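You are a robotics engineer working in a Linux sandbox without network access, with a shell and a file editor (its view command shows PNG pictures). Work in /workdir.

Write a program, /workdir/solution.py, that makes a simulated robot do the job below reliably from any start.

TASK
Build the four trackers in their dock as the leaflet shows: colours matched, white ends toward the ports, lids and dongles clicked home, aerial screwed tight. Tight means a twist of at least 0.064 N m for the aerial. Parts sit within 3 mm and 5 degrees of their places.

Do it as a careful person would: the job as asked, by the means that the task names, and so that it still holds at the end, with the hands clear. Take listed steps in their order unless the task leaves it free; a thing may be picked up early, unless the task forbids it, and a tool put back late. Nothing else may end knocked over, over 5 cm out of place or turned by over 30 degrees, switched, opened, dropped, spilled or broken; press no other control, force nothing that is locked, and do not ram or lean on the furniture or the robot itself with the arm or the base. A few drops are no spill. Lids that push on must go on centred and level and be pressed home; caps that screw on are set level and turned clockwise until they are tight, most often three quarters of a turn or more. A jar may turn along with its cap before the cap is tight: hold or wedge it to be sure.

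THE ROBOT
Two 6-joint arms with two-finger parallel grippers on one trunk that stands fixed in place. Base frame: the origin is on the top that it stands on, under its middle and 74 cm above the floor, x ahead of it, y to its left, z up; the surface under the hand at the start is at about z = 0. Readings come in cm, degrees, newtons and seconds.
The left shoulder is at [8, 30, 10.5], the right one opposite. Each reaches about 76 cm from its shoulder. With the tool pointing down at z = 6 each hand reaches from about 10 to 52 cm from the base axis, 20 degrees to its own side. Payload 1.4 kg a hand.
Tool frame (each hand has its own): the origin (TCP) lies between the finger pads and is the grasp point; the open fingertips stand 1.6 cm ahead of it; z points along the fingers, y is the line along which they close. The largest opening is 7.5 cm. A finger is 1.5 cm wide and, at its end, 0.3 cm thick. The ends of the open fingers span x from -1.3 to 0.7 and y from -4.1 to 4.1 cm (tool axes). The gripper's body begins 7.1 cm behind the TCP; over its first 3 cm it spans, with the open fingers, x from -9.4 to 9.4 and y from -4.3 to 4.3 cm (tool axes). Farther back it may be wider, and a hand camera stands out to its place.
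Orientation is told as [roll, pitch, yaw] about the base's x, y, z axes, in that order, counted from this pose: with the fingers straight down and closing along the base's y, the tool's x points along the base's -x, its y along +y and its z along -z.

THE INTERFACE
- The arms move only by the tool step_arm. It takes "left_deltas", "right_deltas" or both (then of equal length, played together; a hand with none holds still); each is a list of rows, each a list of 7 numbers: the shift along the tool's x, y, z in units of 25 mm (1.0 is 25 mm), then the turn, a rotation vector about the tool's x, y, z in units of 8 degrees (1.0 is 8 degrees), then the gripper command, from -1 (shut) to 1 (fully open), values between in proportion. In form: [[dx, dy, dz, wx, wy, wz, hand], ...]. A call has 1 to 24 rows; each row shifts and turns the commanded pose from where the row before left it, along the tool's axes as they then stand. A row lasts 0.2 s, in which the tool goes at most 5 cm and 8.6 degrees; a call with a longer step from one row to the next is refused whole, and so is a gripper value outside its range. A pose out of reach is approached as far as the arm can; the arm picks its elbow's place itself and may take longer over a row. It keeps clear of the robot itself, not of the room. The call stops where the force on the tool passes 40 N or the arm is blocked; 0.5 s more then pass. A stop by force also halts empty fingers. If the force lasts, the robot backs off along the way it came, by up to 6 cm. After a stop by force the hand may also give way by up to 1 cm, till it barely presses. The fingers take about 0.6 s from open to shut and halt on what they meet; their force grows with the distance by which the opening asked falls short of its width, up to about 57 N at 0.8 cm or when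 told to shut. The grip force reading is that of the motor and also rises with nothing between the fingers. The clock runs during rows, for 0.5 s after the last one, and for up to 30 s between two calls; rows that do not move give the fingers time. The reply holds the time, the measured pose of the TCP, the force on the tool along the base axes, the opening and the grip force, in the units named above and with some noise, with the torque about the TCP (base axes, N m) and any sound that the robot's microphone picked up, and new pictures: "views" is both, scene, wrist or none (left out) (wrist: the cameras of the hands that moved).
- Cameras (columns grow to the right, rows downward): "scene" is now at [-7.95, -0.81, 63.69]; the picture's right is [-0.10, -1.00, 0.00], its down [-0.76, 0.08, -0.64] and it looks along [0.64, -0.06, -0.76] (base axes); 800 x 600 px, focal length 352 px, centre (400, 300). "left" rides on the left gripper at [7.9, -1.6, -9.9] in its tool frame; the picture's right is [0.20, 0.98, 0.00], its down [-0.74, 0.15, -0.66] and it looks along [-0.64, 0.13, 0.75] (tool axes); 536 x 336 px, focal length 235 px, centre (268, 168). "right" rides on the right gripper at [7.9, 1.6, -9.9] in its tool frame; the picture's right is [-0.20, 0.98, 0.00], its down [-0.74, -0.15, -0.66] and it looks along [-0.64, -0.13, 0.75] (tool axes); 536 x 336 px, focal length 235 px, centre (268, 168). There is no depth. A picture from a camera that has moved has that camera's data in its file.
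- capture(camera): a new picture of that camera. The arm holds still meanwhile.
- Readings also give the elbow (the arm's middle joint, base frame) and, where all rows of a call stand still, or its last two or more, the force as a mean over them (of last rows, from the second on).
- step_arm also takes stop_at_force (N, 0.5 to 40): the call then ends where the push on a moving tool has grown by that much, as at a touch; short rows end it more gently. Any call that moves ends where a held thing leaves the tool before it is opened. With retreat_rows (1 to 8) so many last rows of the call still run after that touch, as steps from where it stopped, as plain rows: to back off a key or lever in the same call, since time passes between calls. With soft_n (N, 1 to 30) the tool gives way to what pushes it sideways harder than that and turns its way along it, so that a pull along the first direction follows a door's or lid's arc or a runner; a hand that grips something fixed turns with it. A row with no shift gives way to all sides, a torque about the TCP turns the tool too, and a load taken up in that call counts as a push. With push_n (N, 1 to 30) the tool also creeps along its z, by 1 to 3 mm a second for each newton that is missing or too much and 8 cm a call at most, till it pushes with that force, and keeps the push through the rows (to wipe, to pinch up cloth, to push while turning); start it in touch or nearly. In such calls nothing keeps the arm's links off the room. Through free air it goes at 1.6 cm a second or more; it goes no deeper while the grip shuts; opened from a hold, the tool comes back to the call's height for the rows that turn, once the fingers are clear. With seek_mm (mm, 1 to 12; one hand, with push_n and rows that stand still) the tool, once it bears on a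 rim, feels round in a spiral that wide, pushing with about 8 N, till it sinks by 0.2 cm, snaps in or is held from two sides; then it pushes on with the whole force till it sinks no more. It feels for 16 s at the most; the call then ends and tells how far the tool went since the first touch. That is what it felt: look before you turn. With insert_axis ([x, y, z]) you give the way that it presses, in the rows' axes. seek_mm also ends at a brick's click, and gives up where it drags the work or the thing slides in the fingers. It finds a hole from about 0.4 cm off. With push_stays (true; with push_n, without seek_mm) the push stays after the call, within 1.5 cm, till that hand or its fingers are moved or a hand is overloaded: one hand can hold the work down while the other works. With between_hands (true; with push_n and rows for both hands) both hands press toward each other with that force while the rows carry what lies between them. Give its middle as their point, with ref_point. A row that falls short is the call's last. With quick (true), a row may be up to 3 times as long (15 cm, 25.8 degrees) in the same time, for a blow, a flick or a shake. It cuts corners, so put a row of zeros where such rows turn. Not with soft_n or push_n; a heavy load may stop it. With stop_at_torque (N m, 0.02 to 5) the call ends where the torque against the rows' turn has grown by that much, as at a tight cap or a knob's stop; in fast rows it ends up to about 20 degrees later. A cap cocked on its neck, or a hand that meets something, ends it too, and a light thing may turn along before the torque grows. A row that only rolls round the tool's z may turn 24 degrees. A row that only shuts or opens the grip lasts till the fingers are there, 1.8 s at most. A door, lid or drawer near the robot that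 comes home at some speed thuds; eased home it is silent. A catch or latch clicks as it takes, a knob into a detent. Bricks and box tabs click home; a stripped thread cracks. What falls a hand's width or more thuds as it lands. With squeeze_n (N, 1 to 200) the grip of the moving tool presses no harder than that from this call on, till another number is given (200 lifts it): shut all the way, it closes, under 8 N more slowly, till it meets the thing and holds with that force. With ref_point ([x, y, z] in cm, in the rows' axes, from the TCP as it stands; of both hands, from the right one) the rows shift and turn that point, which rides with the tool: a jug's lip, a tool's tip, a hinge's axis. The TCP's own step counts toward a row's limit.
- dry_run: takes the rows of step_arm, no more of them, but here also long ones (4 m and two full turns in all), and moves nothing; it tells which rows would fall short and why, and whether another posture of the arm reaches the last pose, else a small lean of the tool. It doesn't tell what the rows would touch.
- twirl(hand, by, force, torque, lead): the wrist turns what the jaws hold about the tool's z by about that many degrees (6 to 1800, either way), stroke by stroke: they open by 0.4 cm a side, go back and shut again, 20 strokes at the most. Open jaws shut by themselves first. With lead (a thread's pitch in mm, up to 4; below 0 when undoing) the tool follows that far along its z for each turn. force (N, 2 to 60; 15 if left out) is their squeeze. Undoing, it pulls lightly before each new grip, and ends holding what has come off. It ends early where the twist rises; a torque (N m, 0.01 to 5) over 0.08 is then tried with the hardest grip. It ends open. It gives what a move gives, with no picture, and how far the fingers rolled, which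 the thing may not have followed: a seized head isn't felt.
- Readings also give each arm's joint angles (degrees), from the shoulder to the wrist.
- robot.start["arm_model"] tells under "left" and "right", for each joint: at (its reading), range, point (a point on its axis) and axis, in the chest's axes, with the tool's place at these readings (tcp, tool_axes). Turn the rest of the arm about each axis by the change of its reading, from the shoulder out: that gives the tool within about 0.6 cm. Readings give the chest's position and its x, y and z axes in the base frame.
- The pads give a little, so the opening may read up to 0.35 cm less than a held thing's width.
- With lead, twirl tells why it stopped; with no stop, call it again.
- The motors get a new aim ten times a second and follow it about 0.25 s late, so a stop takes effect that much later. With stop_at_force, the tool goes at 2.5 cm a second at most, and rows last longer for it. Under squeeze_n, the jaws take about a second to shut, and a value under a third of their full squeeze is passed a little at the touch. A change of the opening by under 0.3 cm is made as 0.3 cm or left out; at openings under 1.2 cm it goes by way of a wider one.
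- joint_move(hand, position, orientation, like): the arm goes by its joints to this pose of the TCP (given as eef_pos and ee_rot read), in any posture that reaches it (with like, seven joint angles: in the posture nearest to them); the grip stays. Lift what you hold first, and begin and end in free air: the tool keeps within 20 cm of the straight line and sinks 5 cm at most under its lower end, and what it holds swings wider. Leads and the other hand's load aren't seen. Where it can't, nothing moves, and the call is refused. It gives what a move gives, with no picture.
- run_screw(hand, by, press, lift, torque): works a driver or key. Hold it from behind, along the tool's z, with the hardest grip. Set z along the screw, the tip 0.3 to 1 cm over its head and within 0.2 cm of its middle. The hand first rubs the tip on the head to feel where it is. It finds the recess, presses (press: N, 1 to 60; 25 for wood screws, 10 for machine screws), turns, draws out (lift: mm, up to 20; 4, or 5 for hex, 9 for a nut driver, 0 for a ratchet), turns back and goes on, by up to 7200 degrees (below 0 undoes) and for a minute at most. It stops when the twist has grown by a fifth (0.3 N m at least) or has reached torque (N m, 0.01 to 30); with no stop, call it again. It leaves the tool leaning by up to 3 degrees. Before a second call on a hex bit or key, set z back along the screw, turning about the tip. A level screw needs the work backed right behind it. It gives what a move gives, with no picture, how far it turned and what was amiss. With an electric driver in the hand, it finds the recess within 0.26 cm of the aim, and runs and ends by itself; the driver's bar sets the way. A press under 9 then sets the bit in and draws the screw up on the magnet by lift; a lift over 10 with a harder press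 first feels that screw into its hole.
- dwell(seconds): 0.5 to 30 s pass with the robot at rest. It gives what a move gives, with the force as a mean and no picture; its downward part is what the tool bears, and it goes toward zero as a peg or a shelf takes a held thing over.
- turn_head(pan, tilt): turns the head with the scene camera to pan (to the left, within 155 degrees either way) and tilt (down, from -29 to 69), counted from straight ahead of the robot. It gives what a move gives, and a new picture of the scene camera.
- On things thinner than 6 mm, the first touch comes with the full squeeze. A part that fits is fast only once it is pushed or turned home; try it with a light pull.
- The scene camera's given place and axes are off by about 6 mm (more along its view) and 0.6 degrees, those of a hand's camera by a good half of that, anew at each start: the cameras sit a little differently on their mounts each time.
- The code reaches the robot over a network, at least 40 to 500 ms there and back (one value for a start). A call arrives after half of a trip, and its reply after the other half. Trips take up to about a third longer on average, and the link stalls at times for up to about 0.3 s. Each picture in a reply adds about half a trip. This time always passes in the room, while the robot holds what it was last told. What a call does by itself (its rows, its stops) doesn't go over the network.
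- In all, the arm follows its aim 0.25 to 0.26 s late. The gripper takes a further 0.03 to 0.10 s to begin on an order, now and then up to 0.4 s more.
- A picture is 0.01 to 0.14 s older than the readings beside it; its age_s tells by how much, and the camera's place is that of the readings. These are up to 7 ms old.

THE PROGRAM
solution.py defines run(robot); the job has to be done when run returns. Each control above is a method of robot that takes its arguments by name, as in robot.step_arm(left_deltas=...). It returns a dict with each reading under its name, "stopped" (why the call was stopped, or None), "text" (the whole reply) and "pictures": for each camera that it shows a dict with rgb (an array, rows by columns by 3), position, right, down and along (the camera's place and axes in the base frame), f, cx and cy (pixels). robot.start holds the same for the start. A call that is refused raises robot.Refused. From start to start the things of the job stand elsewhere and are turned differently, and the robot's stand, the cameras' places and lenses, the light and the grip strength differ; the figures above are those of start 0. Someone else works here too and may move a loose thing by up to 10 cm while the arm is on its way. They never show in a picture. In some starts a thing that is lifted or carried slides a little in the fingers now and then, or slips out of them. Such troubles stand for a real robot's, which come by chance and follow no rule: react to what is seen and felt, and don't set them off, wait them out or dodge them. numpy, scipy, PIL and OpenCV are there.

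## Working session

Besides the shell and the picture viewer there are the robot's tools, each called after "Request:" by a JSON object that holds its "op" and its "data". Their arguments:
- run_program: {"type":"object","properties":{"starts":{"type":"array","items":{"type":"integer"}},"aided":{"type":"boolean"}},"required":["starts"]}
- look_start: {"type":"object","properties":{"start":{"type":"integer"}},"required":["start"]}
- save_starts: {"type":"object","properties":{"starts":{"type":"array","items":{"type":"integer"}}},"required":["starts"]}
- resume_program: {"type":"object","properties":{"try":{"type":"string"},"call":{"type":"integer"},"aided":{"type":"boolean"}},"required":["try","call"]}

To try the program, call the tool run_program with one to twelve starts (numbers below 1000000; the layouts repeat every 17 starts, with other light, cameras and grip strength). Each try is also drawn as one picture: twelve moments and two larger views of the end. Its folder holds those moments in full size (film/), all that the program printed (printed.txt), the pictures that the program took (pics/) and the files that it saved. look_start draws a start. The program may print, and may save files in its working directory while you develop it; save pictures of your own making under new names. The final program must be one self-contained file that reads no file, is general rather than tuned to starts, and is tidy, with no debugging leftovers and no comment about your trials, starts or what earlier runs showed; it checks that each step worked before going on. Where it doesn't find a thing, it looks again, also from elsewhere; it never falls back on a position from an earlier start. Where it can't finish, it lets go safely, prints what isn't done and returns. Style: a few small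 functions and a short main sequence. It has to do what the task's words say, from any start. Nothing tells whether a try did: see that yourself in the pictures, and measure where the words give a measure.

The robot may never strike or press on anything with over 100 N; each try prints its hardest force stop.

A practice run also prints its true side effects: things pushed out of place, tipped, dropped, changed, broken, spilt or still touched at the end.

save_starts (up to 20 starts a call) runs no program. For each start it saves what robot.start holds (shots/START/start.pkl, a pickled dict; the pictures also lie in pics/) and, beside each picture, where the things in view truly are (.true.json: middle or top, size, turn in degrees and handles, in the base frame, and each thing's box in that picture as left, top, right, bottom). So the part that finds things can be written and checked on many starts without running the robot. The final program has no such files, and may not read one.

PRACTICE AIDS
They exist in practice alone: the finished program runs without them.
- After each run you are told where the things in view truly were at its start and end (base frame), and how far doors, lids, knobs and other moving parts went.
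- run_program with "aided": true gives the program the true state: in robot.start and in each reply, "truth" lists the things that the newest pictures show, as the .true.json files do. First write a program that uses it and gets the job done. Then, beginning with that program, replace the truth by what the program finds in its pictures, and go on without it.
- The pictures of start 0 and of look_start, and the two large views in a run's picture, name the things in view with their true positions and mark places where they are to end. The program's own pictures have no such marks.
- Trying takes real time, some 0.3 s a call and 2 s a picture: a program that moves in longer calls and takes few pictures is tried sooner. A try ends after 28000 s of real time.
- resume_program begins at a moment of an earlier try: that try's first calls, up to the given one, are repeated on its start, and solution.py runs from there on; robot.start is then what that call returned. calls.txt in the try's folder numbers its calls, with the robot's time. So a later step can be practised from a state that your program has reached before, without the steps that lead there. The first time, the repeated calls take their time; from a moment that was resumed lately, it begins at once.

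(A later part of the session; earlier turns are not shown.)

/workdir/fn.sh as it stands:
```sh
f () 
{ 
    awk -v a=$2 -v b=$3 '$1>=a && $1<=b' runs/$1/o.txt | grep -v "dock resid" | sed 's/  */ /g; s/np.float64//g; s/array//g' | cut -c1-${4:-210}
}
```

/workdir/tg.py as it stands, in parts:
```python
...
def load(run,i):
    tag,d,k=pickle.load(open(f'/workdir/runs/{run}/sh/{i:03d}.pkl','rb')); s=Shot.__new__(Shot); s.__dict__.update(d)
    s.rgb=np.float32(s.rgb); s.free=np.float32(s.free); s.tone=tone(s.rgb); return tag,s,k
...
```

```bash
cd /workdir; cat la.py; python3 la.py 052 055; . ./fn.sh; grep -n "stopped\|!!" runs/055_start23*/o.txt | cut -c1-260 | head -50
```

```text
import re,glob,sys,numpy as np,collections
rows=[]
for f in sorted(sum([glob.glob('runs/%s*/o.txt'%a) for a in sys.argv[1:]],[])):
    n0=None
    for l in open(f):
        if ' plan ' in l and 'SLIDE' not in l: plan=l
        m=re.match(r' *(\d+) +\d+ +straddle q([\d.]+) mm \[.*?\] deg \[(.*?)\]',l)
        if m:
            n0=int(m[1]); d=np.array(eval(m[3]))
            if abs(d).max()>15 or float(m[2])<.5: print('  Q',f[5:17],n0,re.search(r"\('\w+",plan)[0][2:],m[2],d,l.split()[-1])
        m=re.match(r' *(\d+) +\d+ +straddle moved .*true-est \[(.*?)\] yaw (\S+)/(\S+) .* landed mm \[(.*?)\] deg \[(.*?)\]',l)
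        if m: rows.append((f[5:17],int(m[1]),re.search(r"\('\w+",plan)[0][2:],int(m[1])-n0-1,np.array(eval(m[2])),np.array(eval(m[5])),np.array(eval(m[6])),re.search(r'tilt (\S+)',plan)[1]))
for k in ('aerial','shell','battery','lid','dongle'):
    R=[r for r in rows if r[2]==k]; print(k,len(R),'corrections',np.bincount([r[3] for r in R]),'true-est z sd %.1f max %.1f'%(np.std([r[4][2] for r in R]),max(abs(r[4][2]) for r in R)))
for r in rows:
    if np.linalg.norm(r[6])>1.3 or r[3]>=4: print(*r)
  Q 052_start221 506 dongle 0.40 [ 0.  -0.4  0. ] im151
  Q 052_start226 369 dongle 0.48 [-0.  -0.2 -0. ] im110
  Q 052_start228 178 battery 0.46 [-0.   0.   0.1] im56
  Q 052_start228 352 dongle 0.46 [-0.1 -0.1 -0. ] im112
  Q 052_start228 402 dongle 0.22 [ 1.000e-01  1.794e+02 -1.000e-01] im122
  Q 052_start228 430 dongle 0.11 [-0.000e+00 -1.797e+02  1.000e-01] im133
  Q 052_start228 507 dongle 0.17 [-0.  -0.1 -0. ] im171
  Q 052_start228 524 dongle 0.19 [-0.1  0.  -0. ] im177
  Q 052_start228 579 dongle 0.18 [-0.1 -0.1 -0. ] im205
  Q 052_start228 636 dongle 0.19 [-0.1 -0.  -0. ] im228
  Q 055_start231 351 dongle 0.43 [ 0.3 -0.   0. ] im113
  Q 055_start232 305 dongle 0.33 [-0.  -0.1  0. ] im99
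  Q 055_start232 322 dongle 0.36 [ 0.   0.6 -0. ] im105
  Q 055_start232 365 dongle 0.73 [ 0.000e+00 -1.798e+02  1.000e-01] im112
  Q 055_start232 504 dongle 0.49 [-0.6 -0.   0. ] im141
aerial 24 corrections [ 6 14  1  0  0  3] true-est z sd 2.4 max 4.3
shell 64 corrections [23 20  6  4  4  7] true-est z sd 1.3 max 3.8
battery 58 corrections [18 25  1  7  2  5] true-est z sd 1.2 max 4.1
lid 57 corrections [22 10  8  6  4  7] true-est z sd 1.3 max 3.7
dongle 69 corrections [16 17  7  9  8 12] true-est z sd 1.3 max 4.6
052_start221 42 aerial 5 [-1.4  4.3 -1.6] [-0.3 -1.2  0.3] [0.3 0.2 0.1] 0
052_start221 121 shell 5 [-1.2 -2.  -0.1] [ 1.  -0.5  0.4] [-0.5  0.2  0.1] -16
052_start221 228 lid 4 [-1.8  2.7 -3.6] [-0.2 -0.1  0.4] [-0.   0.3  0.3] -16
052_start221 369 dongle 5 [-2.   0.5 -0.6] [-0.8 -0.5  2.2] [0.9 1.9 0.3] -66
052_start226 67 shell 4 [ 2.8 -2.6  2.6] [-0.6  1.9  0.6] [-0.3  0.4 -0. ] 0
052_start226 258 lid 4 [-0.9 -0.1 -0.3] [ 0.3 -0.2 -0.5] [0.5 0.6 0.1] 0
052_start226 305 dongle 4 [-0.5  0.7 -1.4] [ 0.1 -0.2  0.9] [0.3 0.8 0.3] 66
052_start226 340 dongle 5 [ 0.4 -0.6 -0.5] [-1.8 -0.1  1.5] [0.2 1.3 0.2] 66
052_start226 443 dongle 5 [ 0.3 -0.3  0.2] [-0.9 -0.8  2. ] [0.7 0.6 0.2] 66
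052_start227 80 shell 5 [  3.5 -11.7   3.4] [-0.  -1.1 -0.9] [0.  0.3 0.1] 0
052_start228 103 shell 4 [ 1.5  4.8 -1.4] [-0.4  0.2  0.2] [ 0.6 -0.  -0. ] 8
052_start228 151 battery 4 [-1.1  2.6  1.1] [ 0.2 -0.6 -0.2] [ 0.3  0.2 -0.1] 0
052_start228 184 battery 5 [0.7 0.3 1.2] [ 0.8 -0.9 -1.3] [-0.6 -0.4  0. ] 8
052_start228 259 lid 4 [0.  8.7 0. ] [ 0.6 -0.9 -0.3] [0.6 0.3 0. ] 0
052_start228 358 dongle 5 [ 0.1  9.9 -1.4] [-0.8 -0.5 -0.3] [ 0.2 -0.6  0.3] -31
052_start229 63 shell 4 [-4.   0.7 -1.4] [-0.4 -0.4  0.7] [-0.3  0.2  0. ] -24
052_start229 96 shell 5 [-4.3  0.1 -2.1] [0.4 0.2 0.5] [ 0.   0.2 -0. ] -24
052_start229 188 battery 5 [2.1 2.  0.6] [-0.4  2.6 -0.7] [-4.2 -0.2 -2.2] 24
052_start229 321 dongle 4 [-1.6 -0.1  0.4] [-0.1 -2.5  1. ] [-0.3  2.1 -1.3] 66
052_start229 494 dongle 5 [ 2.4  4.9 -3.2] [ 0.2 -0.6  2.2] [ 0.2  0.1 -1.2] -24
052_start229 519 dongle 4 [ 3.2  5.7 -3. ] [-1.3  0.2  0.6] [-0.1  0.  -0. ] -31
055_start230 249 lid 5 [-1.4  0.3 -0.4] [0.3 0.1 1.3] [-0.5  0.1 -0.1] -8
055_start231 236 lid 2 [1.1 8.  0. ] [-0.3  0.2 -0. ] [-1.6 -0.1 -0.7] 0
055_start232 188 lid 5 [-2.1  7.5 -0.9] [-0.6 -0.6 -3.1] [-0.1  0.2  0.1] 0
055_start232 208 lid 5 [-0.   8.  -1.9] [-0.7  0.7  1.1] [-0.4 -0.2 -0. ] 16
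055_start232 291 lid 5 [-1.   7.  -1.1] [-0.2 -0.1  1.2] [-0.5  1.2  0. ] 0
055_start232 328 dongle 5 [ 1.8  8.7 -1.1] [-1.2 -3.4 -1.8] [ 4.2 -1.5 -1.2] 66
055_start232 385 dongle 3 [-2.9  4.  -0.7] [ 0.9 -1.3  1.1] [2.7 0.9 0.4] -78
055_start232 448 dongle 5 [0.6 5.1 0. ] [ 1.5  2.4 -0.3] [-4.2  3.3 -1. ] -66
055_start232 487 dongle 4 [2.2 3.7 0.4] [-0.6  0.8  1. ] [ 1.  -0.   0.4] -90
055_start232 531 dongle 5 [13.4 -0.9  2.6] [0.2 3.5 0.7] [-1.7 -1.   0.6] -78
055_start232 552 dongle 3 [-2.6  6.5 -0.4] [-0.2  1.   0.9] [ 1.2 -0.5  0.7] -78
055_start232 597 dongle 4 [-1.3  4.2 -0.3] [-0.3  1.4  1.2] [1.9 1.7 0.1] 78
055_start233 129 shell 5 [-6.7 -5.2 -2.5] [-2.   0.2 -2. ] [-0.1  0.4  0.1] -16
055_start233 220 battery 5 [-2.2 -2.7  0.7] [1.  0.2 0.9] [-0.1  0.1  0.1] 0
055_start233 291 lid 5 [-4.8 -0.9 -3.5] [-3.6 -1.1 -3.9] [ 0.1  0.1 -0.2] -38
055_start233 356 dongle 4 [-2.9 -3.2 -1.5] [ 0.  -0.2  0.1] [ 0.5  0.5 -0.2] -78
055_start233 459 dongle 5 [-3.2  0.5 -1.2] [2.3 0.2 1.6] [ 0.1  0.6 -0.1] -90
055_start234 84 shell 5 [-2.3 -0.9  1.6] [-0.2  1.1  2.6] [-0.7 -0.1  0.1] 8
055_start234 309 dongle 4 [ 2.6  1.8 -0.3] [-0.9  0.5 -0. ] [ 0.4  0.8 -0.5] -66
055_start234 383 dongle 5 [ 3.3  2.6 -1.6] [0.4 0.1 1.5] [-0.2  0.7 -0.4] 66
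055_start235 148 battery 5 [-0.8  2.   0.6] [-0.3 -0.   0.6] [0.3 0.2 0.1] 8
055_start236 69 aerial 5 [-1.7  1.9  1.3] [0.5 3.  0. ] [-4.1  1.3  0.1] 0
055_start236 104 aerial 5 [-1.7  2.2  0.8] [ 1.9  0.7 -2.4] [-0.5  0.3 -0.3] 40
055_start236 170 shell 4 [-2.2  0.6  0.5] [-0.3  0.8  0.1] [-0.6  0.   0.2] -8
055_start236 216 battery 4 [-3.8 -0.3 -1.1] [ 0.2 -0.5  0.7] [-0.2  0.2 -0. ] -16
055_start236 310 lid 5 [ 0.5  4.3 -3.3] [ 0.4  0.  -0.2] [-0.3 -0.2 -0. ] -16
055_start236 330 dongle 4 [ 0.4  3.6 -0.2] [-1.1  0.2  1.1] [-0.5  0.4 -0.1] 66
055_start236 375 dongle 5 [-2.4  3.9 -2.5] [ 0.3 -0.1  1.4] [ 0.1 -0.5 -0.2] -16
055_start237 77 shell 5 [-1.6  5.1  1. ] [ 0.2 -0.5 -0.7] [-0.1 -0.3  0.1] -8
055_start237 110 shell 5 [-2.6  2.3  0.1] [-1.1  0.9 -0.5] [0.  0.3 0.1] -16
055_start237 169 battery 5 [-3.1  1.9  1.6] [-0.2 -1.3  1.3] [ 0.4 -0.2  0.1] 16
055_start237 204 lid 4 [3.2 2.8 0.1] [-0.4 -0.2  0.9] [0.6 0.6 0.2] 0
055_start237 268 lid 5 [ 1.   7.5 -2.9] [3.4 1.  1.6] [-0.   0.1  0.2] -31
055_start237 449 dongle 5 [0.6 5.  0.1] [ 2.6 -0.3  0.4] [-0.3  0.8  0.2] 66
runs/055_start230/o.txt:45:  46   242  > twirl the twist at the wrist rose to the torque asked for ['fingers rolled: 378.0', 'strokes: 4', 'stopped: the twist at the wrist rose to the torque asked for'] {}
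runs/055_start231/o.txt:57:  56   298  > twirl the twist at the wrist rose to the torque asked for ['fingers rolled: 371.0', 'strokes: 4', 'stopped: the twist at the wrist rose to the torque asked for'] {}
runs/055_start231/o.txt:325: 353  1079  !! take the fingers did not close on it
runs/055_start231/o.txt:326: 353  1079 !! install the fingers did not close on it
runs/055_start232/o.txt:63:  65   340  > twirl the twist at the wrist rose to the torque asked for ['fingers rolled: 376.0', 'strokes: 5', 'stopped: the twist at the wrist rose to the torque asked for'] {}
runs/055_start232/o.txt:222: 226   741    > step_arm stopped in row 1 (right hand): the force on the tool passed its limit at 40 N (the readings are from after the stop); the commanded pose is now the measured one ['stopped in row 1 (right hand): the force on 
runs/055_start232/o.txt:223: 227   742   !! straddle the right arm stopped: stopped in row 1 (right hand): the force on the tool passed its limit at 40 N (the readings are from after the stop); the commanded pose is now the measured one
runs/055_start232/o.txt:224: 227   742  !! take the right arm stopped: stopped in row 1 (right hand): the force on the tool passed its limit at 40 N (the readings are from after the stop); the commanded pose is now the measured one
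runs/055_start232/o.txt:225: 227   742 !! install the right arm stopped: stopped in row 1 (right hand): the force on the tool passed its limit at 40 N (the readings are from after the stop); the commanded pose is now the measured one
runs/055_start232/o.txt:226: 227   742 PRINT Trying again: the right arm stopped: stopped in row 1 (right hand): the force on the tool passed its limit at 40 N (the readings are from after the stop); the commanded pose is now the measured one.
runs/055_start232/o.txt:286: 305   942   !! straddle it is not under the hand
runs/055_start232/o.txt:287: 305   942  !! take it is not under the hand
runs/055_start232/o.txt:288: 305   942 !! install it is not under the hand
runs/055_start232/o.txt:324: 365  1091   !! straddle it is not under the hand
runs/055_start232/o.txt:325: 365  1091  !! take it is not under the hand
runs/055_start232/o.txt:326: 365  1091 !! install it is not under the hand
runs/055_start232/o.txt:349: 423  1222  !! stand_up it is not to be seen in the fingers
runs/055_start232/o.txt:350: 423  1222 !! install it is not to be seen in the fingers
runs/055_start232/o.txt:391: 488  1392  !! take the fingers did not close on it
runs/055_start232/o.txt:392: 488  1392 !! install the fingers did not close on it
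runs/055_start232/o.txt:408: 508  1463  !! take the fingers did not close on it
runs/055_start232/o.txt:409: 508  1463 !! install the fingers did not close on it
runs/055_start232/o.txt:425: 532  1538  !! take the fingers did not close on it
runs/055_start232/o.txt:426: 532  1538 !! install the fingers did not close on it
runs/055_start233/o.txt:67:  56   273  > twirl the twist at the wrist rose to the torque asked for ['fingers rolled: 383.0', 'strokes: 4', 'stopped: the twist at the wrist rose to the torque asked for'] {}
runs/055_start234/o.txt:19:  22    87 !! calibrate the left hand cannot see the dock
runs/055_start234/o.txt:69:  72   339  > twirl the twist at the wrist rose to the torque asked for ['fingers rolled: 376.0', 'strokes: 5', 'stopped: the twist at the wrist rose to the torque asked for'] {}
runs/055_start234/o.txt:182: 190   640   > step_arm stopped in row 7 (left hand): the held thing left the tool; the commanded pose is now the measured one ['stopped in row 7 (left hand): the held thing left the tool; the commanded pose is now the measured one'
runs/055_start234/o.txt:183: 191   641  !! set_down it has slipped from the fingers
runs/055_start234/o.txt:184: 191   641 !! install it has slipped from the fingers
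runs/055_start235/o.txt:49:  51   273  > twirl the twist at the wrist rose to the torque asked for ['fingers rolled: 1.0', 'strokes: 2', 'stopped: the twist at the wrist rose to the torque asked for'] {}
runs/055_start235/o.txt:137: 151   532  > step_arm stopped in row 7 (right hand): the held thing left the tool; the commanded pose is now the measured one ['stopped in row 7 (right hand): the held thing left the tool; the commanded pose is now the measured one
runs/055_start235/o.txt:138: 152   533 !! install it has slipped from the fingers
runs/055_start235/o.txt:217: 235   780  > step_arm stopped in row 9 (right hand): the held thing left the tool; the commanded pose is now the measured one ['stopped in row 9 (right hand): the held thing left the tool; the commanded pose is now the measured one
runs/055_start235/o.txt:218: 236   781 !! install it has slipped from the fingers
runs/055_start235/o.txt:438: 487  1432 !! install it does not go in
runs/055_start236/o.txt:48:  42   174  !! sight it is not to be seen in the fingers
runs/055_start236/o.txt:49:  42   174 !! install it is not to be seen in the fingers
runs/055_start236/o.txt:53:  44   178   > step_arm stopped in row 7 (right hand): the held thing left the tool; the commanded pose is now the measured one ['stopped in row 7 (right hand): the held thing left the tool; the commanded pose is now the measured one
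runs/055_start236/o.txt:54:  45   179  !! set_down it has slipped from the fingers
runs/055_start236/o.txt:55:  45   179 !! recover it has slipped from the fingers
runs/055_start236/o.txt:73:  70   269  !! take the fingers did not close on it
runs/055_start236/o.txt:74:  70   269 !! install the fingers did not close on it
runs/055_start236/o.txt:120: 131   629  > twirl the twist at the wrist rose to the torque asked for ['fingers rolled: 178.0', 'strokes: 5', 'stopped: the twist at the wrist rose to the torque asked for'] {}
runs/055_start237/o.txt:58:  53   285  > twirl the twist at the wrist rose to the torque asked for ['fingers rolled: 373.0', 'strokes: 4', 'stopped: the twist at the wrist rose to the torque asked for'] {}
```

```bash
cd /workdir; cat src/2_things.py; sed -n 1,184p src/1_geometry.py
```

```text
# ---------------------------------------------------------------- What the things look like

class Prism:
    """An upright prism with rounded corners: 'solid', a 'hole' in those before it, or 'paint' on them."""

    def __init__(self, kind, colour, centre, half, z0, z1, corner=0.):
        self.kind, self.colour = kind, np.array(colour, float)
        steps = np.linspace(0, np.pi / 2, 6 if corner > .35 else 3)
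        angles = (np.arange(4)[:, None] * np.pi / 2 + steps).ravel()
        signs = np.repeat([[1, 1], [-1, 1], [-1, -1], [1, -1]], len(steps), 0)
        ring = centre + signs * (np.array(half) - corner) + corner * np.c_[np.cos(angles), np.sin(angles)]
        ring = ring[norm(ring - np.roll(ring, 1, 0), axis=1) > 1e-6]
        after = np.roll(ring, -1, 0)
        out = unit((after - ring)[:, ::-1] * [1, -1])
        self.normals = np.vstack([np.c_[out, np.zeros(len(out))], [0, 0, 1], [0, 0, -1]])
        self.offsets = np.r_[(out * ring).sum(1), z1, -z0]
        self.lines = [(np.r_[a, z1], np.r_[b, z1]) for a, b in zip(ring, after)]
        if kind != 'paint':
            self.lines += [(np.r_[a, z0], np.r_[b, z0]) for a, b in zip(ring, after)]
            self.lines += [(np.r_[a, z0], np.r_[a, z1]) for a in ring]

    def span(self, eye, rays):
        """Where rays enter and leave the prism."""
        slope = rays @ self.normals.T
        t = (self.offsets - self.normals @ eye) / np.where(abs(slope) < 1e-9, 1e-9, slope)
        return np.where(slope < 0, t, -1e9).max(1), np.where(slope < 0, 1e9, t).min(1)


class Model:
    def __init__(self, half, *prisms):
        self.half, self.prisms = np.array(half), prisms
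        samples = []
        for a, b in (line for prism in prisms for line in prism.lines):
            length = norm(b - a)
            n = int(min(length / .22 + .5, 6 + length))
            samples += [(a + (i + .5) / n * (b - a), (b - a) / length) for i in range(n)]
        self.points, self.tangents = np.array(samples).transpose(1, 0, 2)

    def cast(self, T, eye, rays):
        """The depth and the colour that rays meet."""
        eye, rays = apply(inv(T), eye), rays @ T[:3, :3]
        depth, colour = np.full(len(rays), 1e6), np.ones((len(rays), 3))
        for prism in self.prisms:
            enter, leave = prism.span(eye, rays)
            if prism.kind == 'solid':
                hit = (0 < enter) & (enter < np.minimum(leave, depth))
            else:
                hit = (enter <= depth + 1e-3) & (depth - 1e-3 <= leave)
            depth[hit] = {'solid': enter, 'hole': leave, 'paint': depth}[prism.kind][hit]
            colour[hit] = prism.colour
        return depth, colour


def paint(colour, centre, half, z, corner=0.):
    return Prism('paint', colour, centre, half, z - .01, z, corner)


def rod(colour, radius, z0, z1):
    return Prism('solid', colour, (0, 0), (radius, radius), z0, z1, radius)


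# Colours are relative to the table's.
HUES = {'red': (.78, .2, .2), 'yellow': (1.02, .8, .19), 'green': (.19, .6, .31), 'blue': (.2, .35, .84)}
WHITE, GREY, BLACK, WOOD = (1.06, 1.08, 1.14), (.62, .68, .78), (.19, .2, .22), (.78, .57, .35)
BAYS = {'red': -10.5, 'yellow': -3.5, 'green': 3.5, 'blue': 10.5}
DOCK_TOP, BAY_Y, PORT_Y = 2.5, -2.2, 4.4


def dock_model():
    """The dock's origin is the middle of its top."""
    prisms = [Prism('solid', GREY, (0, 0), (14.46, 6.485), -DOCK_TOP, 0, .5)]
    for colour, x in BAYS.items():
        prisms += [paint(HUES[colour], (x + s * 1.425, PORT_Y), (.37, 1.195), 0) for s in (-1, 1)]
        prisms += [paint(HUES[colour], (x, -5.9), (2.19, .39), 0), paint(WHITE, (x, 1.345), (.815, .267), 0),
                   Prism('hole', BLACK, (x, PORT_Y), (.625, .254), -1, 0), Prism('hole', GREY, (x, BAY_Y), (2.25, 3.04), -.5, 0)]
    return Model((14.46, 6.485, DOCK_TOP), *prisms)


def part_model(kind, colour):
    """A part's origin is the middle of its box; white ends are toward +y, a dongle's plug toward -z."""
    hue = np.array(HUES.get(colour, BLACK))
    if kind == 'shell':
        return Model((2.18, 2.99, .925), Prism('solid', hue, (0, 0), (2.18, 2.99), -.925, .565, .3),
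                     Prism('solid', hue, (0, 0), (1.83, 2.66), .565, .925, .2),
                     Prism('hole', hue * .6, (0, -.2), (1.555, 2.07), 0, .925),
                     paint(WHITE, (0, 2.265), (1.225, .3), .925), paint((.12, .29, .18), (0, -.2), (1.19, 1.7), 0))
    if kind == 'battery':
        return Model((1.48, 1.98, .785), Prism('solid', (.26, .27, .3), (0, -.44), (1.48, 1.54), -.785, .785),
                     Prism('solid', WHITE, (0, 1.54), (1.48, .44), -.785, .785),
                     paint((.42, .43, .46), (0, -.4), (1.05, .8), .785))
    if kind == 'lid':
        return Model((2.18, 2.98, .705), Prism('solid', BLACK, (0, 0), (2.18, 2.98), -.705, .705, .3),
                     Prism('hole', BLACK, (0, 0), (1.9, 2.7), -.705, .4),
                     paint((.33, .35, .41), (0, 0), (1.12, 1.12), .705, 1.12), paint(WHITE, (0, 0), (.33, .33), .705, .33))
    if kind == 'dongle':
        return Model((.89, .59, 2.2), Prism('solid', hue, (0, 0), (.88, .58), -.98, 2.08, .2),
                     Prism('solid', hue, (0, 0), (.76, .46), -1.1, 2.2, .14),
                     Prism('solid', (.62, .64, .68), (0, 0), (.59, .21), -2.2, -1.1))
    if kind == 'aerial':
        return Model((.76, .76, 4.25), rod((.62, .42, .12), .79, -4.25, -3.25), rod(BLACK, .75, -3.25, .35),
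                     rod(BLACK, .5, .35, 2.25), rod(BLACK, .44, 2.25, 4.1))
    return Model((4.65, 7.2, .9), Prism('solid', WOOD, (-2.85, 0), (1.8, 7.2), -.9, .9),
                 Prism('solid', WOOD, (1.8, 0), (2.85, 2), -.9, -.4),
                 *(Prism('hole', BLACK, (-2.85, y), (.65, .28), 0, .9) for y in (-5.4, -1.8, 1.8, 5.4)))


DOCK = dock_model()
STOCK = {('rack', None): 1, ('aerial', None): 1, ('lid', None): 4, ('battery', None): 4,
         **{(kind, colour): 1 for kind in ('shell', 'dongle') for colour in HUES}}
MODELS = {name: part_model(*name) for name in STOCK}
# A held dongle is fitted by its body alone: from behind, its plug just mirrors the table.
HELD = {name: Model(model.half, *model.prisms[:2 if name[0] == 'dongle' else None]) for name, model in MODELS.items()}
AERIAL, SOCKET = ('aerial', None), shift(2.65, 0, 3.95)  # where it stands in the rack
SLIM, PRINTED = ('aerial', 'dongle'), ('battery', 'lid')
Seat = namedtuple('Seat', [
    'y', 'z',  # the part's place in the dock
    'rest', 'rim',  # how far over its place it rests unpressed, and first meets a rim
    'corner',  # the corner of its foot that finds the rim; below zero, from outside
    'grip', 'spare',  # how far over its foot the fingertips go, and how far they open to let go
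    'push', 'turns'])  # the least push that clicks it home, and the turns that leave it the same
SEATS = {'aerial': Seat(PORT_Y, 4.25, .28, 1, (0, 0), 2, 2, 0, range(0, 360, 45)),
         'shell': Seat(BAY_Y, .425, 0, .5, (2.18, 2.99), .8, .7, 0, [0]),
         'battery': Seat(BAY_Y - .2, 1.285, 0, .85, (1.48, 1.98), 1, .7, 0, [0]),
         'lid': Seat(BAY_Y, 1.8, .1, .3, (-1.9, -2.7), .5, .7, 22, [0, 180]),
         'dongle': Seat(PORT_Y, 1.3, .55, .9, (.6, .22), 3.5, .35, 16, [0, 180])}
# The leaflet's board (origin: the middle of its foot; y runs up it): patches of ink and of blank paper.
BOARD = turn('x', 60)
INK = np.vstack([grid(np.linspace(-18.5, .5, 8), [28.5]), grid([-17.5, -15, -12.5, 3, 5, 7, 13, 15, 17], [18.7]),
                 grid([-17.5, -15, -12.5, 3, 5.5, 8, 13, 15.5, 18], [5.9])])
PAPER = np.vstack([grid([5, 9, 13, 17], [28.5]), grid([-17, -13, -7, -3, 3, 7, 13, 17], [1.8, 14.6]),
                   grid([-17, -13, -7, -3, 3, 7, 13, 17], [22.8]), grid([3, 7, 13, 17], [10])])


def place_of(kind, colour):
    """Where a part belongs, in the dock's frame."""
    return shift(BAYS.get(colour, 0), SEATS[kind].y, SEATS[kind].z)


def twins(kind):
    """Turns of a part that a picture hardly tells apart."""
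    if kind == 'battery':
        return [about([0, -.44, 0], turn('z', yaw)) for yaw in (0, 90, 180, 270)]
    return [np.eye(4)] + {'dongle': [about([0, 0, .55], DOWN)], 'shell': [turn('z', 180)]}.get(kind, [])


class Thing:
    def __init__(self, name, T, quality=1.):
        self.name, self.kind, self.model, self.T, self.quality = name, name[0], MODELS[name], T, quality
        self.perched = False  # it has fallen on top of something

    def upset(self):
        """Tells if it has to be turned over before it can be fitted."""
        return self.T[2, 2] < (-.7 if self.kind == 'dongle' else .7)

    def levelled(self):
        """Its pose when set down at the origin on the face that is lowest now."""
        up = self.T[2, :3]
        axis = np.eye(3)[abs(up).argmax()] * np.sign(up[abs(up).argmax()])
        return shift(z=abs(axis) @ self.model.half) @ inv(frame([0, 0, 0], np.roll(axis, 1), axis))

    def overlaps(self, other):
        same_sort = (self.kind == 'rack') == (other.kind == 'rack')
        return same_sort and norm(self.T[:2, 3] - other.T[:2, 3]) < .85 * (self.model.half[0] + other.model.half[0])

    def blocks(self):
        T = self.T
        if self.kind == 'aerial':
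            return [block(T @ shift(0, 0, -1.9), [0, 0, 1.9], .78), block(T @ shift(0, 0, 2), [0, 0, 1.8], .46)]
        if self.kind == 'rack':
            return [block(T @ shift(-2.85), [1.8, 7.2, .9]), block(T @ shift(1.8, 0, -.65), [2.85, 2, .25])]
        return [block(T, self.model.half)]


def resting_poses(name):
    """The ways in which a thing may lie on the table, before it is turned about the vertical; the usual one first."""
    half = MODELS[name].half
    upright, on_side = shift(z=half[2]), shift(z=half[0]) @ turn('y', 90)
    return {'dongle': [shift(z=half[1]) @ turn('x', 90), on_side, upright], 'aerial': [shift(z=.6) @ upright, on_side],
            'rack': [upright]}.get(name[0], [upright, upright @ DOWN, on_side, on_side @ DOWN])


"""Builds the four trackers in their dock, in the leaflet's order: aerial, shells, batteries, lids, dongles.

Lengths are in cm, angles in degrees, forces in N. Poses are 4x4 matrices in the base frame unless said otherwise.
"""
from collections import namedtuple
from itertools import product

import cv2
import numpy as np
from scipy.spatial.transform import Rotation

inv, norm = np.linalg.inv, np.linalg.norm
rng = np.random.default_rng(0)


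class Trouble(Exception):
    """A step did not work as planned."""


# ---------------------------------------------------------------- Poses

def shift(x=0., y=0., z=0.):
    T = np.eye(4)
    T[:3, 3] = x, y, z
    return T


def turn(axis, degrees):
    c, s = np.cos(np.radians(degrees)), np.sin(np.radians(degrees))
    i, j = {'x': (1, 2), 'y': (2, 0), 'z': (0, 1)}[axis]
    T = np.eye(4)
    T[i, i], T[i, j], T[j, i], T[j, j] = c, -s, s, c
    return T


def frame(origin, y, z):
    """The pose with these y and z axes."""
    T = shift(*origin)
    T[:3, :3] = np.c_[np.cross(y, z), y, z]
    return T


def pose(v):
    """The pose of a shift and a rotation vector (radians)."""
    T = shift(*v[:3])
    T[:3, :3] = cv2.Rodrigues(np.array(v[3:], float))[0]
    return T


def vector(T):
    return np.r_[T[:3, 3], Rotation.from_matrix(T[:3, :3]).as_rotvec()]


def apply(T, points):
    return np.asarray(points) @ T[:3, :3].T + T[:3, 3]


def unit(v):
    return v / np.maximum(norm(v, axis=-1, keepdims=True), 1e-9)


def yaw_of(T):
    return np.degrees(np.arctan2(T[1, 0], T[0, 0]))


def apart(A, B):
    """Distance and angle between two poses."""
    v = vector(inv(A) @ B)
    return norm(v[:3]), np.degrees(norm(v[3:]))


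def about(point, R):
    return shift(*point) @ R @ shift(*-np.asarray(point, float))


def grid(*axes):
    return np.array(list(product(*axes)), float)


CORNERS = grid(*[(-1, 1)] * 3)


# ---------------------------------------------------------------- The robot's build

SIDE = {'left': 1, 'right': -1}
UPPER, FORE, BEND = 26.4, np.hypot(24.5, 6), np.degrees(np.arctan2(6, 24.5))
LIMITS = np.array([[-140, -88, BEND + 8, -88, 10, -118], [165, 118, 175, 88, 170, 118]])
STIFFNESS = np.array([80, 80, 80, 10, 10, 10.])  # N m per radian
FRICTION = np.array([.24, .55, .35, .27, .4, .35])  # how far each joint trails its command
PARK = np.array([0, -25, 76, 65, 90, 0.])
DOWN, TIP, PAD = turn('y', 180), shift(0, 0, 1.55), shift(0, 0, 1.2)
MOUNT = {'left': shift(7.93, -1.655, -9.91) @ turn('x', -10) @ turn('y', -40) @ turn('z', 74.56),
         'right': shift(7.91, 1.655, -9.97) @ turn('x', 10) @ turn('y', -40) @ turn('z', 105.3)}
# A finger's corners in the tool frame, with y counted from its pad.
FINGER = np.array([[.69, .01, 1.547], [.619, .296, 1.481], [.642, .751, -1.172], [.649, 3.061, -6.719],
                   [-.61, -.024, 1.459], [-8.391, .381, -6.885], [.92, .3, -6.7]])


def links(side, q):
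    """The frames of the six joints and of the tool."""
    frames = [shift(6, 30 * side, 10.5) @ turn('z', -side * q[0])]
    for offset, axis, angle in (((2, 0, 0), 'y', q[1]), ((0, 0, UPPER), 'y', q[2]), ((-6, 0, 24.5), 'y', q[3]),
                                ((0, 0, 7.4), 'x', side * (90 - q[4])), ((0, 0, 0), 'z', -side * q[5])):
        step = turn(axis, angle)
        step[:3, 3] = offset
        frames.append(frames[-1] @ step)
    return frames + [frames[-1] @ shift(4.4, 0, 16.63)]


def joints(side, T):
    """The joint angles that give this tool pose; out of reach they break LIMITS."""
    wrist = apply(T, [-4.4, 0, -16.63]) - [6, 30 * side, 10.5]
    swing = np.degrees(np.arctan2(wrist[1], wrist[0]))
    L = turn('z', -swing) @ T
    pitch, lean = np.degrees(np.arctan2(L[0, 2], L[2, 2])) % 360, -np.degrees(np.arcsin(np.clip(L[1, 2], -1, 1)))
    r = np.hypot(*wrist[:2]) - 2 - 7.4 * np.sin(np.radians(pitch))
    z = wrist[2] - 7.4 * np.cos(np.radians(pitch))
    bend = np.arccos(np.clip((r * r + z * z - UPPER ** 2 - FORE ** 2) / (2 * UPPER * FORE), -1, 1))
    shoulder = np.degrees(np.arctan2(r, z) - np.arctan2(FORE * np.sin(bend), UPPER + FORE * np.cos(bend)))
    elbow = np.degrees(bend) + BEND
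    roll = yaw_of(turn('x', -lean) @ turn('y', -pitch) @ L)
    return np.array([-side * swing, shoulder, elbow, pitch - shoulder - elbow, 90 - side * lean, -side * roll])


def slack(q):
    """How far a posture is from the joints' limits, and from having the wrist over the base."""
    radius = 2 + np.sin(np.radians(np.cumsum(q[1:4]) - [0, BEND, 0])) @ [UPPER, FORE, 7.4]
    return min((q - LIMITS[0]).min(), (LIMITS[1] - q).min(), 3 * (radius - 4))


def wind_up(side, q, force, point):
    """How far the soft joints must be commanded beyond q to exert a force at a point."""
    F = links(side, q)
    axes = np.array([-side * F[0][:3, 2], F[1][:3, 1], F[2][:3, 1], F[3][:3, 1], -side * F[4][:3, 0], -side * F[5][:3, 2]])
    levers = (point - np.array([f[:3, 3] for f in F[:6]])) / 100
    return np.degrees((axes * np.cross(levers, force)).sum(1) / STIFFNESS)


def hand_balls(name):
    """Balls (x, y, z, radius, direction in which they open) that stand for a shut hand."""
    balls = []
    for z in (1.45, .7, -.2, -1.2, -2.2, -3.1, -4, -4.9, -5.8, -6.7, -9):
        back, thick = np.interp(-z, [-1.5, 3.1, 4.9], [-.6, -4.9, -8.4]), np.interp(-z, [-1.5, 1.17, 6.7], [.3, .75, 3.06])
        r = np.interp(-z, [-1.5, 7], [.1, .45])
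        for x, y, s in product(np.linspace(back + r, .7 - r, 3 + int(-back / 1.4)), np.linspace(r, thick - r, 2 + (z < -3)), (1, -1)):
            balls.append([x, s * y, z, r, s])
    balls += [[*p, .5, 0] for p in grid(np.linspace(-9.4, 1, 7), np.linspace(-4.3, 4.3, 6), [-7.2])]
    balls += [[*p, .5, 0] for p in grid([-9.4, -4.2, 1], [-4.3, 0, 4.3], [-10])]
    camera = apply(MOUNT[name], [0, 0, -1])
    balls += [[*p, 1.2, 0] for p in np.linspace([-2, 0, -11], camera, 7)] + [[*camera, 2.5, 0]]
    return np.array(balls + [[-4.4, 0, z, 3.8, 0] for z in (-12, -15, -18)])


def block(T, half, radius=0.):
    """An obstacle: a box, grown by a radius."""
    return np.r_[T[:3, :3].ravel(), T[:3, 3], half, radius]


def capsule(a, b, radius):
    a, b = np.array(a, float), np.array(b, float)
    z = unit(b - a)
    return block(frame((a + b) / 2, unit(np.cross(z, [.6, .8, .01])), z), [0, 0, norm(b - a) / 2], radius)


def distances(points, blocks):
    """From each point to each obstacle, as an array of obstacles by points."""
    local = (points - blocks[:, None, 9:12]) @ blocks[:, :9].reshape(-1, 3, 3)
    return norm(np.maximum(abs(local) - blocks[:, None, 12:15], 0), axis=2) - blocks[:, 15:]


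def outline(obstacle):
    """Points whose hull holds an obstacle."""
    corners = CORNERS * obstacle[12:15] @ obstacle[:9].reshape(3, 3).T + obstacle[9:12]
    return (corners[:, None] + obstacle[15] * unit(grid(*[(-1, 0, 1)] * 3))).reshape(-1, 3)


FOOT = {name: capsule([6, 30 * side, 0], [6, 30 * side, 10.5], 6.7) for name, side in SIDE.items()}
STAND = [capsule([0, 0, 4], [-16, 0, 58], 4.4), capsule([0, 0, 0], [0, 0, 4], 6.2),
         *(block(shift(6, 30 * side, .4), [3.8, 10.2, .5]) for side in (1, -1))]
# What the robot itself keeps its hands out of, to within about half a centimetre.
KEEP_OUT = [*STAND[:2], *(capsule([6, 30 * side, 0], [6, 30 * side, 8.9], 6) for side in (1, -1)),
            *(block(shift(6.2, 30 * side, 4.3), [1.2, 8.7, 0], 2.5) for side in (1, -1))]
```

```bash
cd /workdir; . ./fn.sh; f 055_start235 38 54; ls runs/055_start235; cat runs/055_start235/printed.txt | head -40; sed -n 45,56p runs/055_start235/calls.txt | cut -c1-250
```

```text
 38 157 took w 1.48 of 1.52 38.7
 39 161 sight 0.94 mm [-0.4, -0.3, -0.4] deg [-0.3, 0.1, 0.0] im5 
 40 163 sight 0.78 mm [-0.1, -0.0, -0.0] deg [0.0, -0.1, -0.0] im6 
 41 166 sight 0.75 mm [0.2, 0.2, 0.1] deg [-0.2, 0.3, -0.0] im7 
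 42 171 feel_in True mm [0.7, 0.6, 2.4] deg [0.7, -0.1, 0.3]
 45 175 INSPECT ('aerial', None) ok agreed 0.86 mm [1.0, 0.6, 0.7] deg [-0.1, 0.1, 0.0] no truth im8
 45 175 tighten
 47 180 straddle q0.75 mm [0.7, -0.9, 0.3] deg [-0.0, 0.0, 0.0] im9
 49 184 straddle moved mm [0.7, -0.9, 0.3] deg [-0.0, 0.0, 0.0] true-est [-2.2, 1.8, 4.2] yaw 90/79 tilt 0 landed mm [0.5, 0.5, 0.8] deg [0.2, -0.0, 0.0]
 50 257 > twirl None ['fingers rolled: 720.0', 'strokes: 6'] {}
 51 273 > twirl the twist at the wrist rose to the torque asked for ['fingers rolled: 1.0', 'strokes: 2', 'stopped: the twist at the wrist rose to the torque asked for'] {}
 54 277 === install ('shell', 'blue') 10.5 real 190s
 54 277 plan 0.2s right ('shell', 'blue') [21.6 -0.1 0.8] q0.78 yaw 90 tilt 0 0 cost 0.0 [10.5 -2.2] 
calls.txt
ck
film
film.png
o.txt
ov
pics
printed.txt
sh
solution.py
152 Trying again: it has slipped from the fingers.
236 Trying again: it has slipped from the fingers.
487 Trying again: it does not go in.
calls 522 fitted 17 real 947s
45 174.8 s step_arm
46 177.8 s step_arm
47 180.2 s step_arm
48 182.7 s step_arm
49 183.6 s step_arm
50 257.2 s twirl
51 273.2 s twirl
52 274.1 s joint_move
53 275.3 s step_arm
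54 276.8 s step_arm
55 281.2 s step_arm
56 283.8 s step_arm
```

```bash
cd /workdir; . ./fn.sh; f 055_start236 30 133 230
```

```text
 30 123 survey 16 dock mm [-1.2, 0.3, 0.0] deg [0.0, 0.0, -0.7] bshe:0.91 bat:0.89 gshe:0.88 yshe:0.83 lid:0.97 lid:0.96 bat:0.95 bat:0.93 bat:0.92 rshe:0.89 rac:0.87 bdon:0.80 ydon:0.75 lid:0.74 lid:0.73 aer:0.50
 30 123 explore; lacks [('aerial', None), ('dongle', 'red'), ('dongle', 'green')]
 31 134 notice im1 gone [] new []
 31 134 explored 16 lid:0.96 bdon:0.80 rac:0.78 aer:0.77 lid:0.96 bat:0.95 bat:0.93 bat:0.92 bshe:0.91 rshe:0.89 bat:0.89 gshe:0.88 yshe:0.83 ydon:0.75 lid:0.74 lid:0.73
 31 134 explore; lacks [('dongle', 'red'), ('dongle', 'green')]
 32 139 notice im2 gone [] new []
 32 139 explored 16 lid:0.96 lid:0.96 bat:0.95 bat:0.93 bat:0.92 bshe:0.91 rshe:0.89 bat:0.89 gshe:0.88 yshe:0.83 bdon:0.80 rac:0.78 aer:0.77 ydon:0.75 lid:0.74 lid:0.73
 32 139 explore; lacks [('dongle', 'red'), ('dongle', 'green')]
 33 143 notice im3 gone [] new []
 33 143 explored 16 bdon:0.82 rac:0.77 lid:0.96 lid:0.96 bat:0.95 bat:0.93 bat:0.92 bshe:0.91 rshe:0.89 bat:0.89 gshe:0.88 yshe:0.83 aer:0.77 ydon:0.75 lid:0.74 lid:0.73
 33 143 explore; lacks [('dongle', 'red'), ('dongle', 'green')]
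 34 149 notice im4 gone [] new [(('dongle', 'green'), ([ 53., -53.]), (0.85)), (('dongle', 'red'), ([ 51., -67.]), (0.52))]
 34 149 explored 18 lid:0.91 gdon:0.85 ydon:0.81 lid:0.96 lid:0.96 bat:0.95 bat:0.93 bat:0.92 bshe:0.91 rshe:0.89 bat:0.89 gshe:0.88 yshe:0.83 bdon:0.82 aer:0.77 rac:0.77 lid:0.73 rdon:0.52
 34 149 explore; lacks [('dongle', 'red')]
 35 153 notice im5 gone [] new []
 35 153 explored 18 lid:0.96 gdon:0.82 lid:0.96 bat:0.95 rdon:0.74 ydon:0.74 bat:0.93 bat:0.92 bshe:0.91 lid:0.91 rshe:0.89 bat:0.89 gshe:0.88 yshe:0.83 bdon:0.82 aer:0.77 rac:0.77 lid:0.73
 35 153 === install ('aerial', None) 0.0 real 111s
 35 153 plan 1.4s right ('aerial', None) [ 23.2 -62.4 4.9] q0.77 yaw 495 tilt 0 0 cost 0.1 [0. 4.4] 
 36 157 notice im6 gone [] new []
 37 160 straddle q0.81 mm [0.2, -0.3, 0.6] deg [-0.1, -0.0, -0.0] im7
 39 164 straddle moved mm [0.2, -0.3, 0.6] deg [-0.1, -0.0, -0.0] true-est [-0.4, 3.9, -0.4] yaw -7/-97 tilt 0 landed mm [-0.1, 0.5, 0.9] deg [-0.1, -0.5, -0.1]
 41 168 took w 1.48 of 1.52 40.1
 42 174 sight 0.00 LOW mm [0.0, 0.0, 0.0] deg [-0.0, 0.0, 0.0] true-est in dock [1.2, -6.2, -41.6] tilt 12/5 im8 
 42 174 !! sight it is not to be seen in the fingers
 42 174 !! install it is not to be seen in the fingers
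 42 174 PRINT Trying again: it is not to be seen in the fingers.
 42 174 recover
 43 176 set down [29.5 0. 4.25]
 44 178 > step_arm stopped in row 7 (right hand): the held thing left the tool; the commanded pose is now the measured one ['stopped in row 7 (right hand): the held thing left the tool; the commanded pose is now the measured one']
 45 179 !! set_down it has slipped from the fingers
 45 179 !! recover it has slipped from the fingers
 45 179 PRINT Trying again: it has slipped from the fingers.
 45 179 recover
 54 210 FALLEN 10.4s ('aerial', None) merit 0.45 table [ 39.76 -11.37 0.76] up [-1. 0. 0.] from [12. 0.] true-est [0.4, 0.7, 0.4] yaw 26/0 tilt 90 im9 im10 im11
 60 235 survey 18 dock mm [-1.1, 0.2, 0.0] deg [0.0, 0.0, -0.7] bshe:0.86 lid:0.97 lid:0.95 bat:0.95 gshe:0.73 bat:0.92 bat:0.92 rshe:0.89 bat:0.65 gdon:0.82 bdon:0.78 ydon:0.77 rdon:0.74 aer:0.73 rac:0.73 lid:0.71 lid:0.71 yshe:0
 60 235 === install ('aerial', None) 0.0 real 171s
 60 235 plan 2.6s right ('aerial', None) [ 39.8 -11.5 0.7] q0.73 yaw 0 tilt -16 -16 cost 30.2 ASIDE SLANT mm [-0.4, -2.8, -5.3] deg [-11.0, -1.1, 12.4] [27. 0.] up [-1. -0. 0.]->[-1. 0. 0.]
 61 248 notice im12 gone [] new []
 61 248 plan 3.2s right ('aerial', None) [ 39.9 -11.4 0.7] q0.71 yaw 0 tilt 0 0 cost 28.4 ASIDE SLANT mm [0.1, -3.8, -4.7] deg [-14.0, -0.1, 0.4] [29.5 3. ] up [-1. 0. 0.]->[-1. 0. 0.]
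 62 254 notice im13 gone [] new []
 63 258 straddle q0.70 mm [-0.1, 0.3, 0.0] deg [0.2, -0.0, -0.0] im14
 69 266 straddle moved mm [-0.1, 0.3, 0.0] deg [0.2, -0.0, -0.0] true-est [-1.7, 1.9, 1.3] yaw 26/115 tilt 90 landed mm [0.5, 3.0, 0.0] deg [-4.1, 1.3, 0.1]
 70 269 !! take the fingers did not close on it
 70 269 !! install the fingers did not close on it
 70 269 PRINT Trying again: the fingers did not close on it.
 70 269 recover
 78 294 dock not seen im15
 78 294 dock not seen im16
 78 294 FALLEN 5.8s ('aerial', None) merit 0.61 table [ 40.77 -11.11 0.76] up [-1. 0. 0.] from [1. 0.] true-est [-1.7, 0.1, 0.4] yaw 18/0 tilt 90 im17 im18 im19
 84 319 survey 19 dock mm [-1.1, 0.2, 0.0] deg [0.0, 0.0, -0.7] bshe:0.92 bat:0.90 gshe:0.88 yshe:0.83 lid:0.97 bat:0.96 bat:0.93 bat:0.92 lid:0.82 gdon:0.82 lid:0.79 lid:0.78 bdon:0.75 rshe:0.75 ydon:0.73 aer:0.68 rdon:0.66 rac:0
 84 319 === install ('aerial', None) 0.0 real 224s
 84 319 plan 2.7s right ('aerial', None) [ 40.6 -11.3 0.7] q0.68 yaw 180 tilt 0 0 cost 31.0 ASIDE SLANT mm [-5.1, 2.1, -3.2] deg [14.0, 2.6, 21.1] [27. 3.] up [-1. 0. 0.]->[-1. 0. 0.]
 85 336 notice im20 gone [(('dongle', 'red'), ([46., -9.]))] new []
 85 336 plan 3.8s right ('aerial', None) [ 40.8 -11.1 0.7] q0.69 yaw 180 tilt -16 -16 cost 30.4 ASIDE SLANT mm [0.0, 5.1, -3.2] deg [13.0, 0.7, 37.9] [29.5 -3. ] up [-1. 0. 0.]->[-1. 0. 0.]
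 86 341 notice im21 gone [] new []
 87 344 straddle q0.69 mm [0.8, -0.4, 1.1] deg [-0.0, 0.2, 0.0] im22
 89 348 straddle moved mm [0.8, -0.4, 1.1] deg [-0.0, 0.2, 0.0] true-est [-3.4, -0.8, 2.6] yaw 18/-78 tilt 90 landed mm [-0.4, -0.2, -0.1] deg [0.2, -0.2, 0.1]
 91 353 took w 1.45 of 4.44 43.1
 91 353 set down [29.5 -3. 0.76]
 96 362 plan 0.1s right ('aerial', None) [29.5 -3. 0.8] q1.00 yaw 180 tilt 40 40 cost 26.7 ASIDE [27. 3.] up [-1. 0. 0.]->[0. 0. 1.]
 97 365 notice im23 gone [] new []
 98 368 straddle q0.71 mm [0.2, -0.6, -1.3] deg [1.3, -0.0, -0.0] im24
 104 376 straddle moved mm [0.2, -0.6, -1.3] deg [1.3, -0.0, -0.0] true-est [-1.7, 2.2, 0.8] yaw 31/-56 tilt 90 landed mm [1.9, 0.7, -2.4] deg [-0.5, 0.3, -0.3]
 106 380 took w 1.48 of 1.52 41.3
 106 380 set down [27. 3. 4.25]
 111 392 plan 0.6s right ('aerial', None) [27. 3. 4.2] q1.00 yaw 45 tilt -8 -8 cost 1.2 [0. 4.4] 
 112 396 notice im25 gone [] new []
 113 399 straddle q0.84 mm [0.4, 0.2, 0.4] deg [-0.0, 0.1, 0.0] im26
 115 403 straddle moved mm [0.4, 0.2, 0.4] deg [-0.0, 0.1, 0.0] true-est [-2.6, 1.1, 1.0] yaw -154/-0 tilt 0 landed mm [0.0, -0.8, 0.8] deg [-0.1, -0.4, 0.1]
 117 407 took w 1.48 of 1.52 42.8
 118 410 sight 0.88 mm [-1.9, -1.8, -5.9] deg [-0.3, 0.2, 0.0] true-est in dock [1.4, 0.6, 0.1] tilt 2/1 im27 
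 119 413 sight 0.76 mm [0.1, -0.0, 0.0] deg [0.1, 0.1, 0.0] true-est in dock [1.6, 0.3, -0.6] tilt 1/0 im28 
 120 416 sight 0.83 mm [0.0, 0.0, 0.0] deg [-0.1, -0.0, 0.0] true-est in dock [1.3, -0.5, -0.1] tilt 1/0 im29 
 121 421 feel_in True mm [-0.5, 1.0, 4.2] deg [0.3, -0.1, 0.3]
 124 425 INSPECT ('aerial', None) ok agreed 0.89 mm [1.3, 0.9, 0.9] deg [0.1, -0.0, 0.0] TRUE off [0.3, 0.6, 4.5] yaw -163 tilt 0 im30
 124 425 tighten
 127 436 straddle q0.82 mm [0.1, -2.0, 0.3] deg [-0.1, 0.2, 0.0] im31
 128 439 straddle moved mm [0.1, -2.0, 0.3] deg [-0.1, 0.2, 0.0] true-est [-2.7, 2.5, 4.2] yaw -102/61 tilt 0 landed mm [0.5, 0.5, 0.4] deg [0.1, 0.1, 0.1]
 129 508 > twirl None ['fingers rolled: 510.0', 'strokes: 9'] {}
 130 575 > twirl None ['fingers rolled: 430.0', 'strokes: 7'] {}
 131 629 > twirl the twist at the wrist rose to the torque asked for ['fingers rolled: 178.0', 'strokes: 5', 'stopped: the twist at the wrist rose to the torque asked for'] {}
```

```bash
cd /workdir; cat > t21.py <<'E'
import pickle,glob,sys
for d in sorted(sum([glob.glob('runs/%s*'%a) for a in sys.argv[1:]],[])):
    zs=[]
    for f in sorted(glob.glob(d+'/sh/*.pkl')):
        try: tag,_,k=pickle.load(open(f,'rb'))
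        except Exception as e: continue
        for t in k.get('truth') or []:
            if 'aerial' in t['name'] and 'holder' not in t['name']:
                v=(round(t['centre'][2],2),t['tilt'])
                if not zs or zs[-1]!=v: zs.append(v)
    print(d,zs[-4:])
E
python3 t21.py 055 052; grep -h "twirl" runs/04[4-9]*/o.txt runs/05[0-2]*/o.txt | grep rose | sed 's/.*\[//' | cut -c1-45 | sort | uniq -c
```

```text
runs/052_start221 [(4.9, 0), (7.2, 0), (6.9, 0)]
runs/052_start222 [(4.9, 0), (6.9, 0)]
runs/052_start226 [(8.4, 1), (8.2, 1), (7.2, 0), (6.9, 0)]
runs/052_start227 [(7.7, 1), (7.2, 0), (6.9, 0)]
runs/052_start228 [(6.9, 0)]
runs/052_start229 [(4.9, 0), (7.2, 0), (6.9, 0)]
runs/055_start230 [(4.9, 0), (6.9, 0)]
runs/055_start231 [(8.7, 1), (8.3, 1), (7.2, 0), (6.9, 0)]
runs/055_start232 [(8.7, 0), (8.5, 1), (7.2, 0), (6.9, 0)]
runs/055_start233 [(4.9, 0), (7.2, 0), (6.9, 0)]
runs/055_start234 [(10.5, 0), (8.7, 0), (6.9, 0)]
runs/055_start235 [(7.2, 0), (7.0, 0)]
runs/055_start236 [(8.3, 1), (8.4, 1), (7.2, 0), (6.9, 0)]
runs/055_start237 [(4.9, 0), (7.2, 0), (6.9, 0)]
      1 'fingers rolled: 198.0', 'strokes: 5', 'stopp
      1 'fingers rolled: 345.0', 'strokes: 5', 'stopp
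      1 'fingers rolled: 350.0', 'strokes: 5', 'stopp
      1 'fingers rolled: 352.0', 'strokes: 4', 'stopp
      1 'fingers rolled: 354.0', 'strokes: 4', 'stopp
      1 'fingers rolled: 354.0', 'strokes: 5', 'stopp
      1 'fingers rolled: 365.0', 'strokes: 6', 'stopp
      2 'fingers rolled: 366.0', 'strokes: 6', 'stopp
      1 'fingers rolled: 368.0', 'strokes: 4', 'stopp
      1 'fingers rolled: 375.0', 'strokes: 5', 'stopp
      1 'fingers rolled: 377.0', 'strokes: 4', 'stopp
      1 'fingers rolled: 377.0', 'strokes: 5', 'stopp
      1 'fingers rolled: 378.0', 'strokes: 4', 'stopp
      1 'fingers rolled: 386.0', 'strokes: 5', 'stopp
      1 'fingers rolled: 395.0', 'strokes: 5', 'stopp
```

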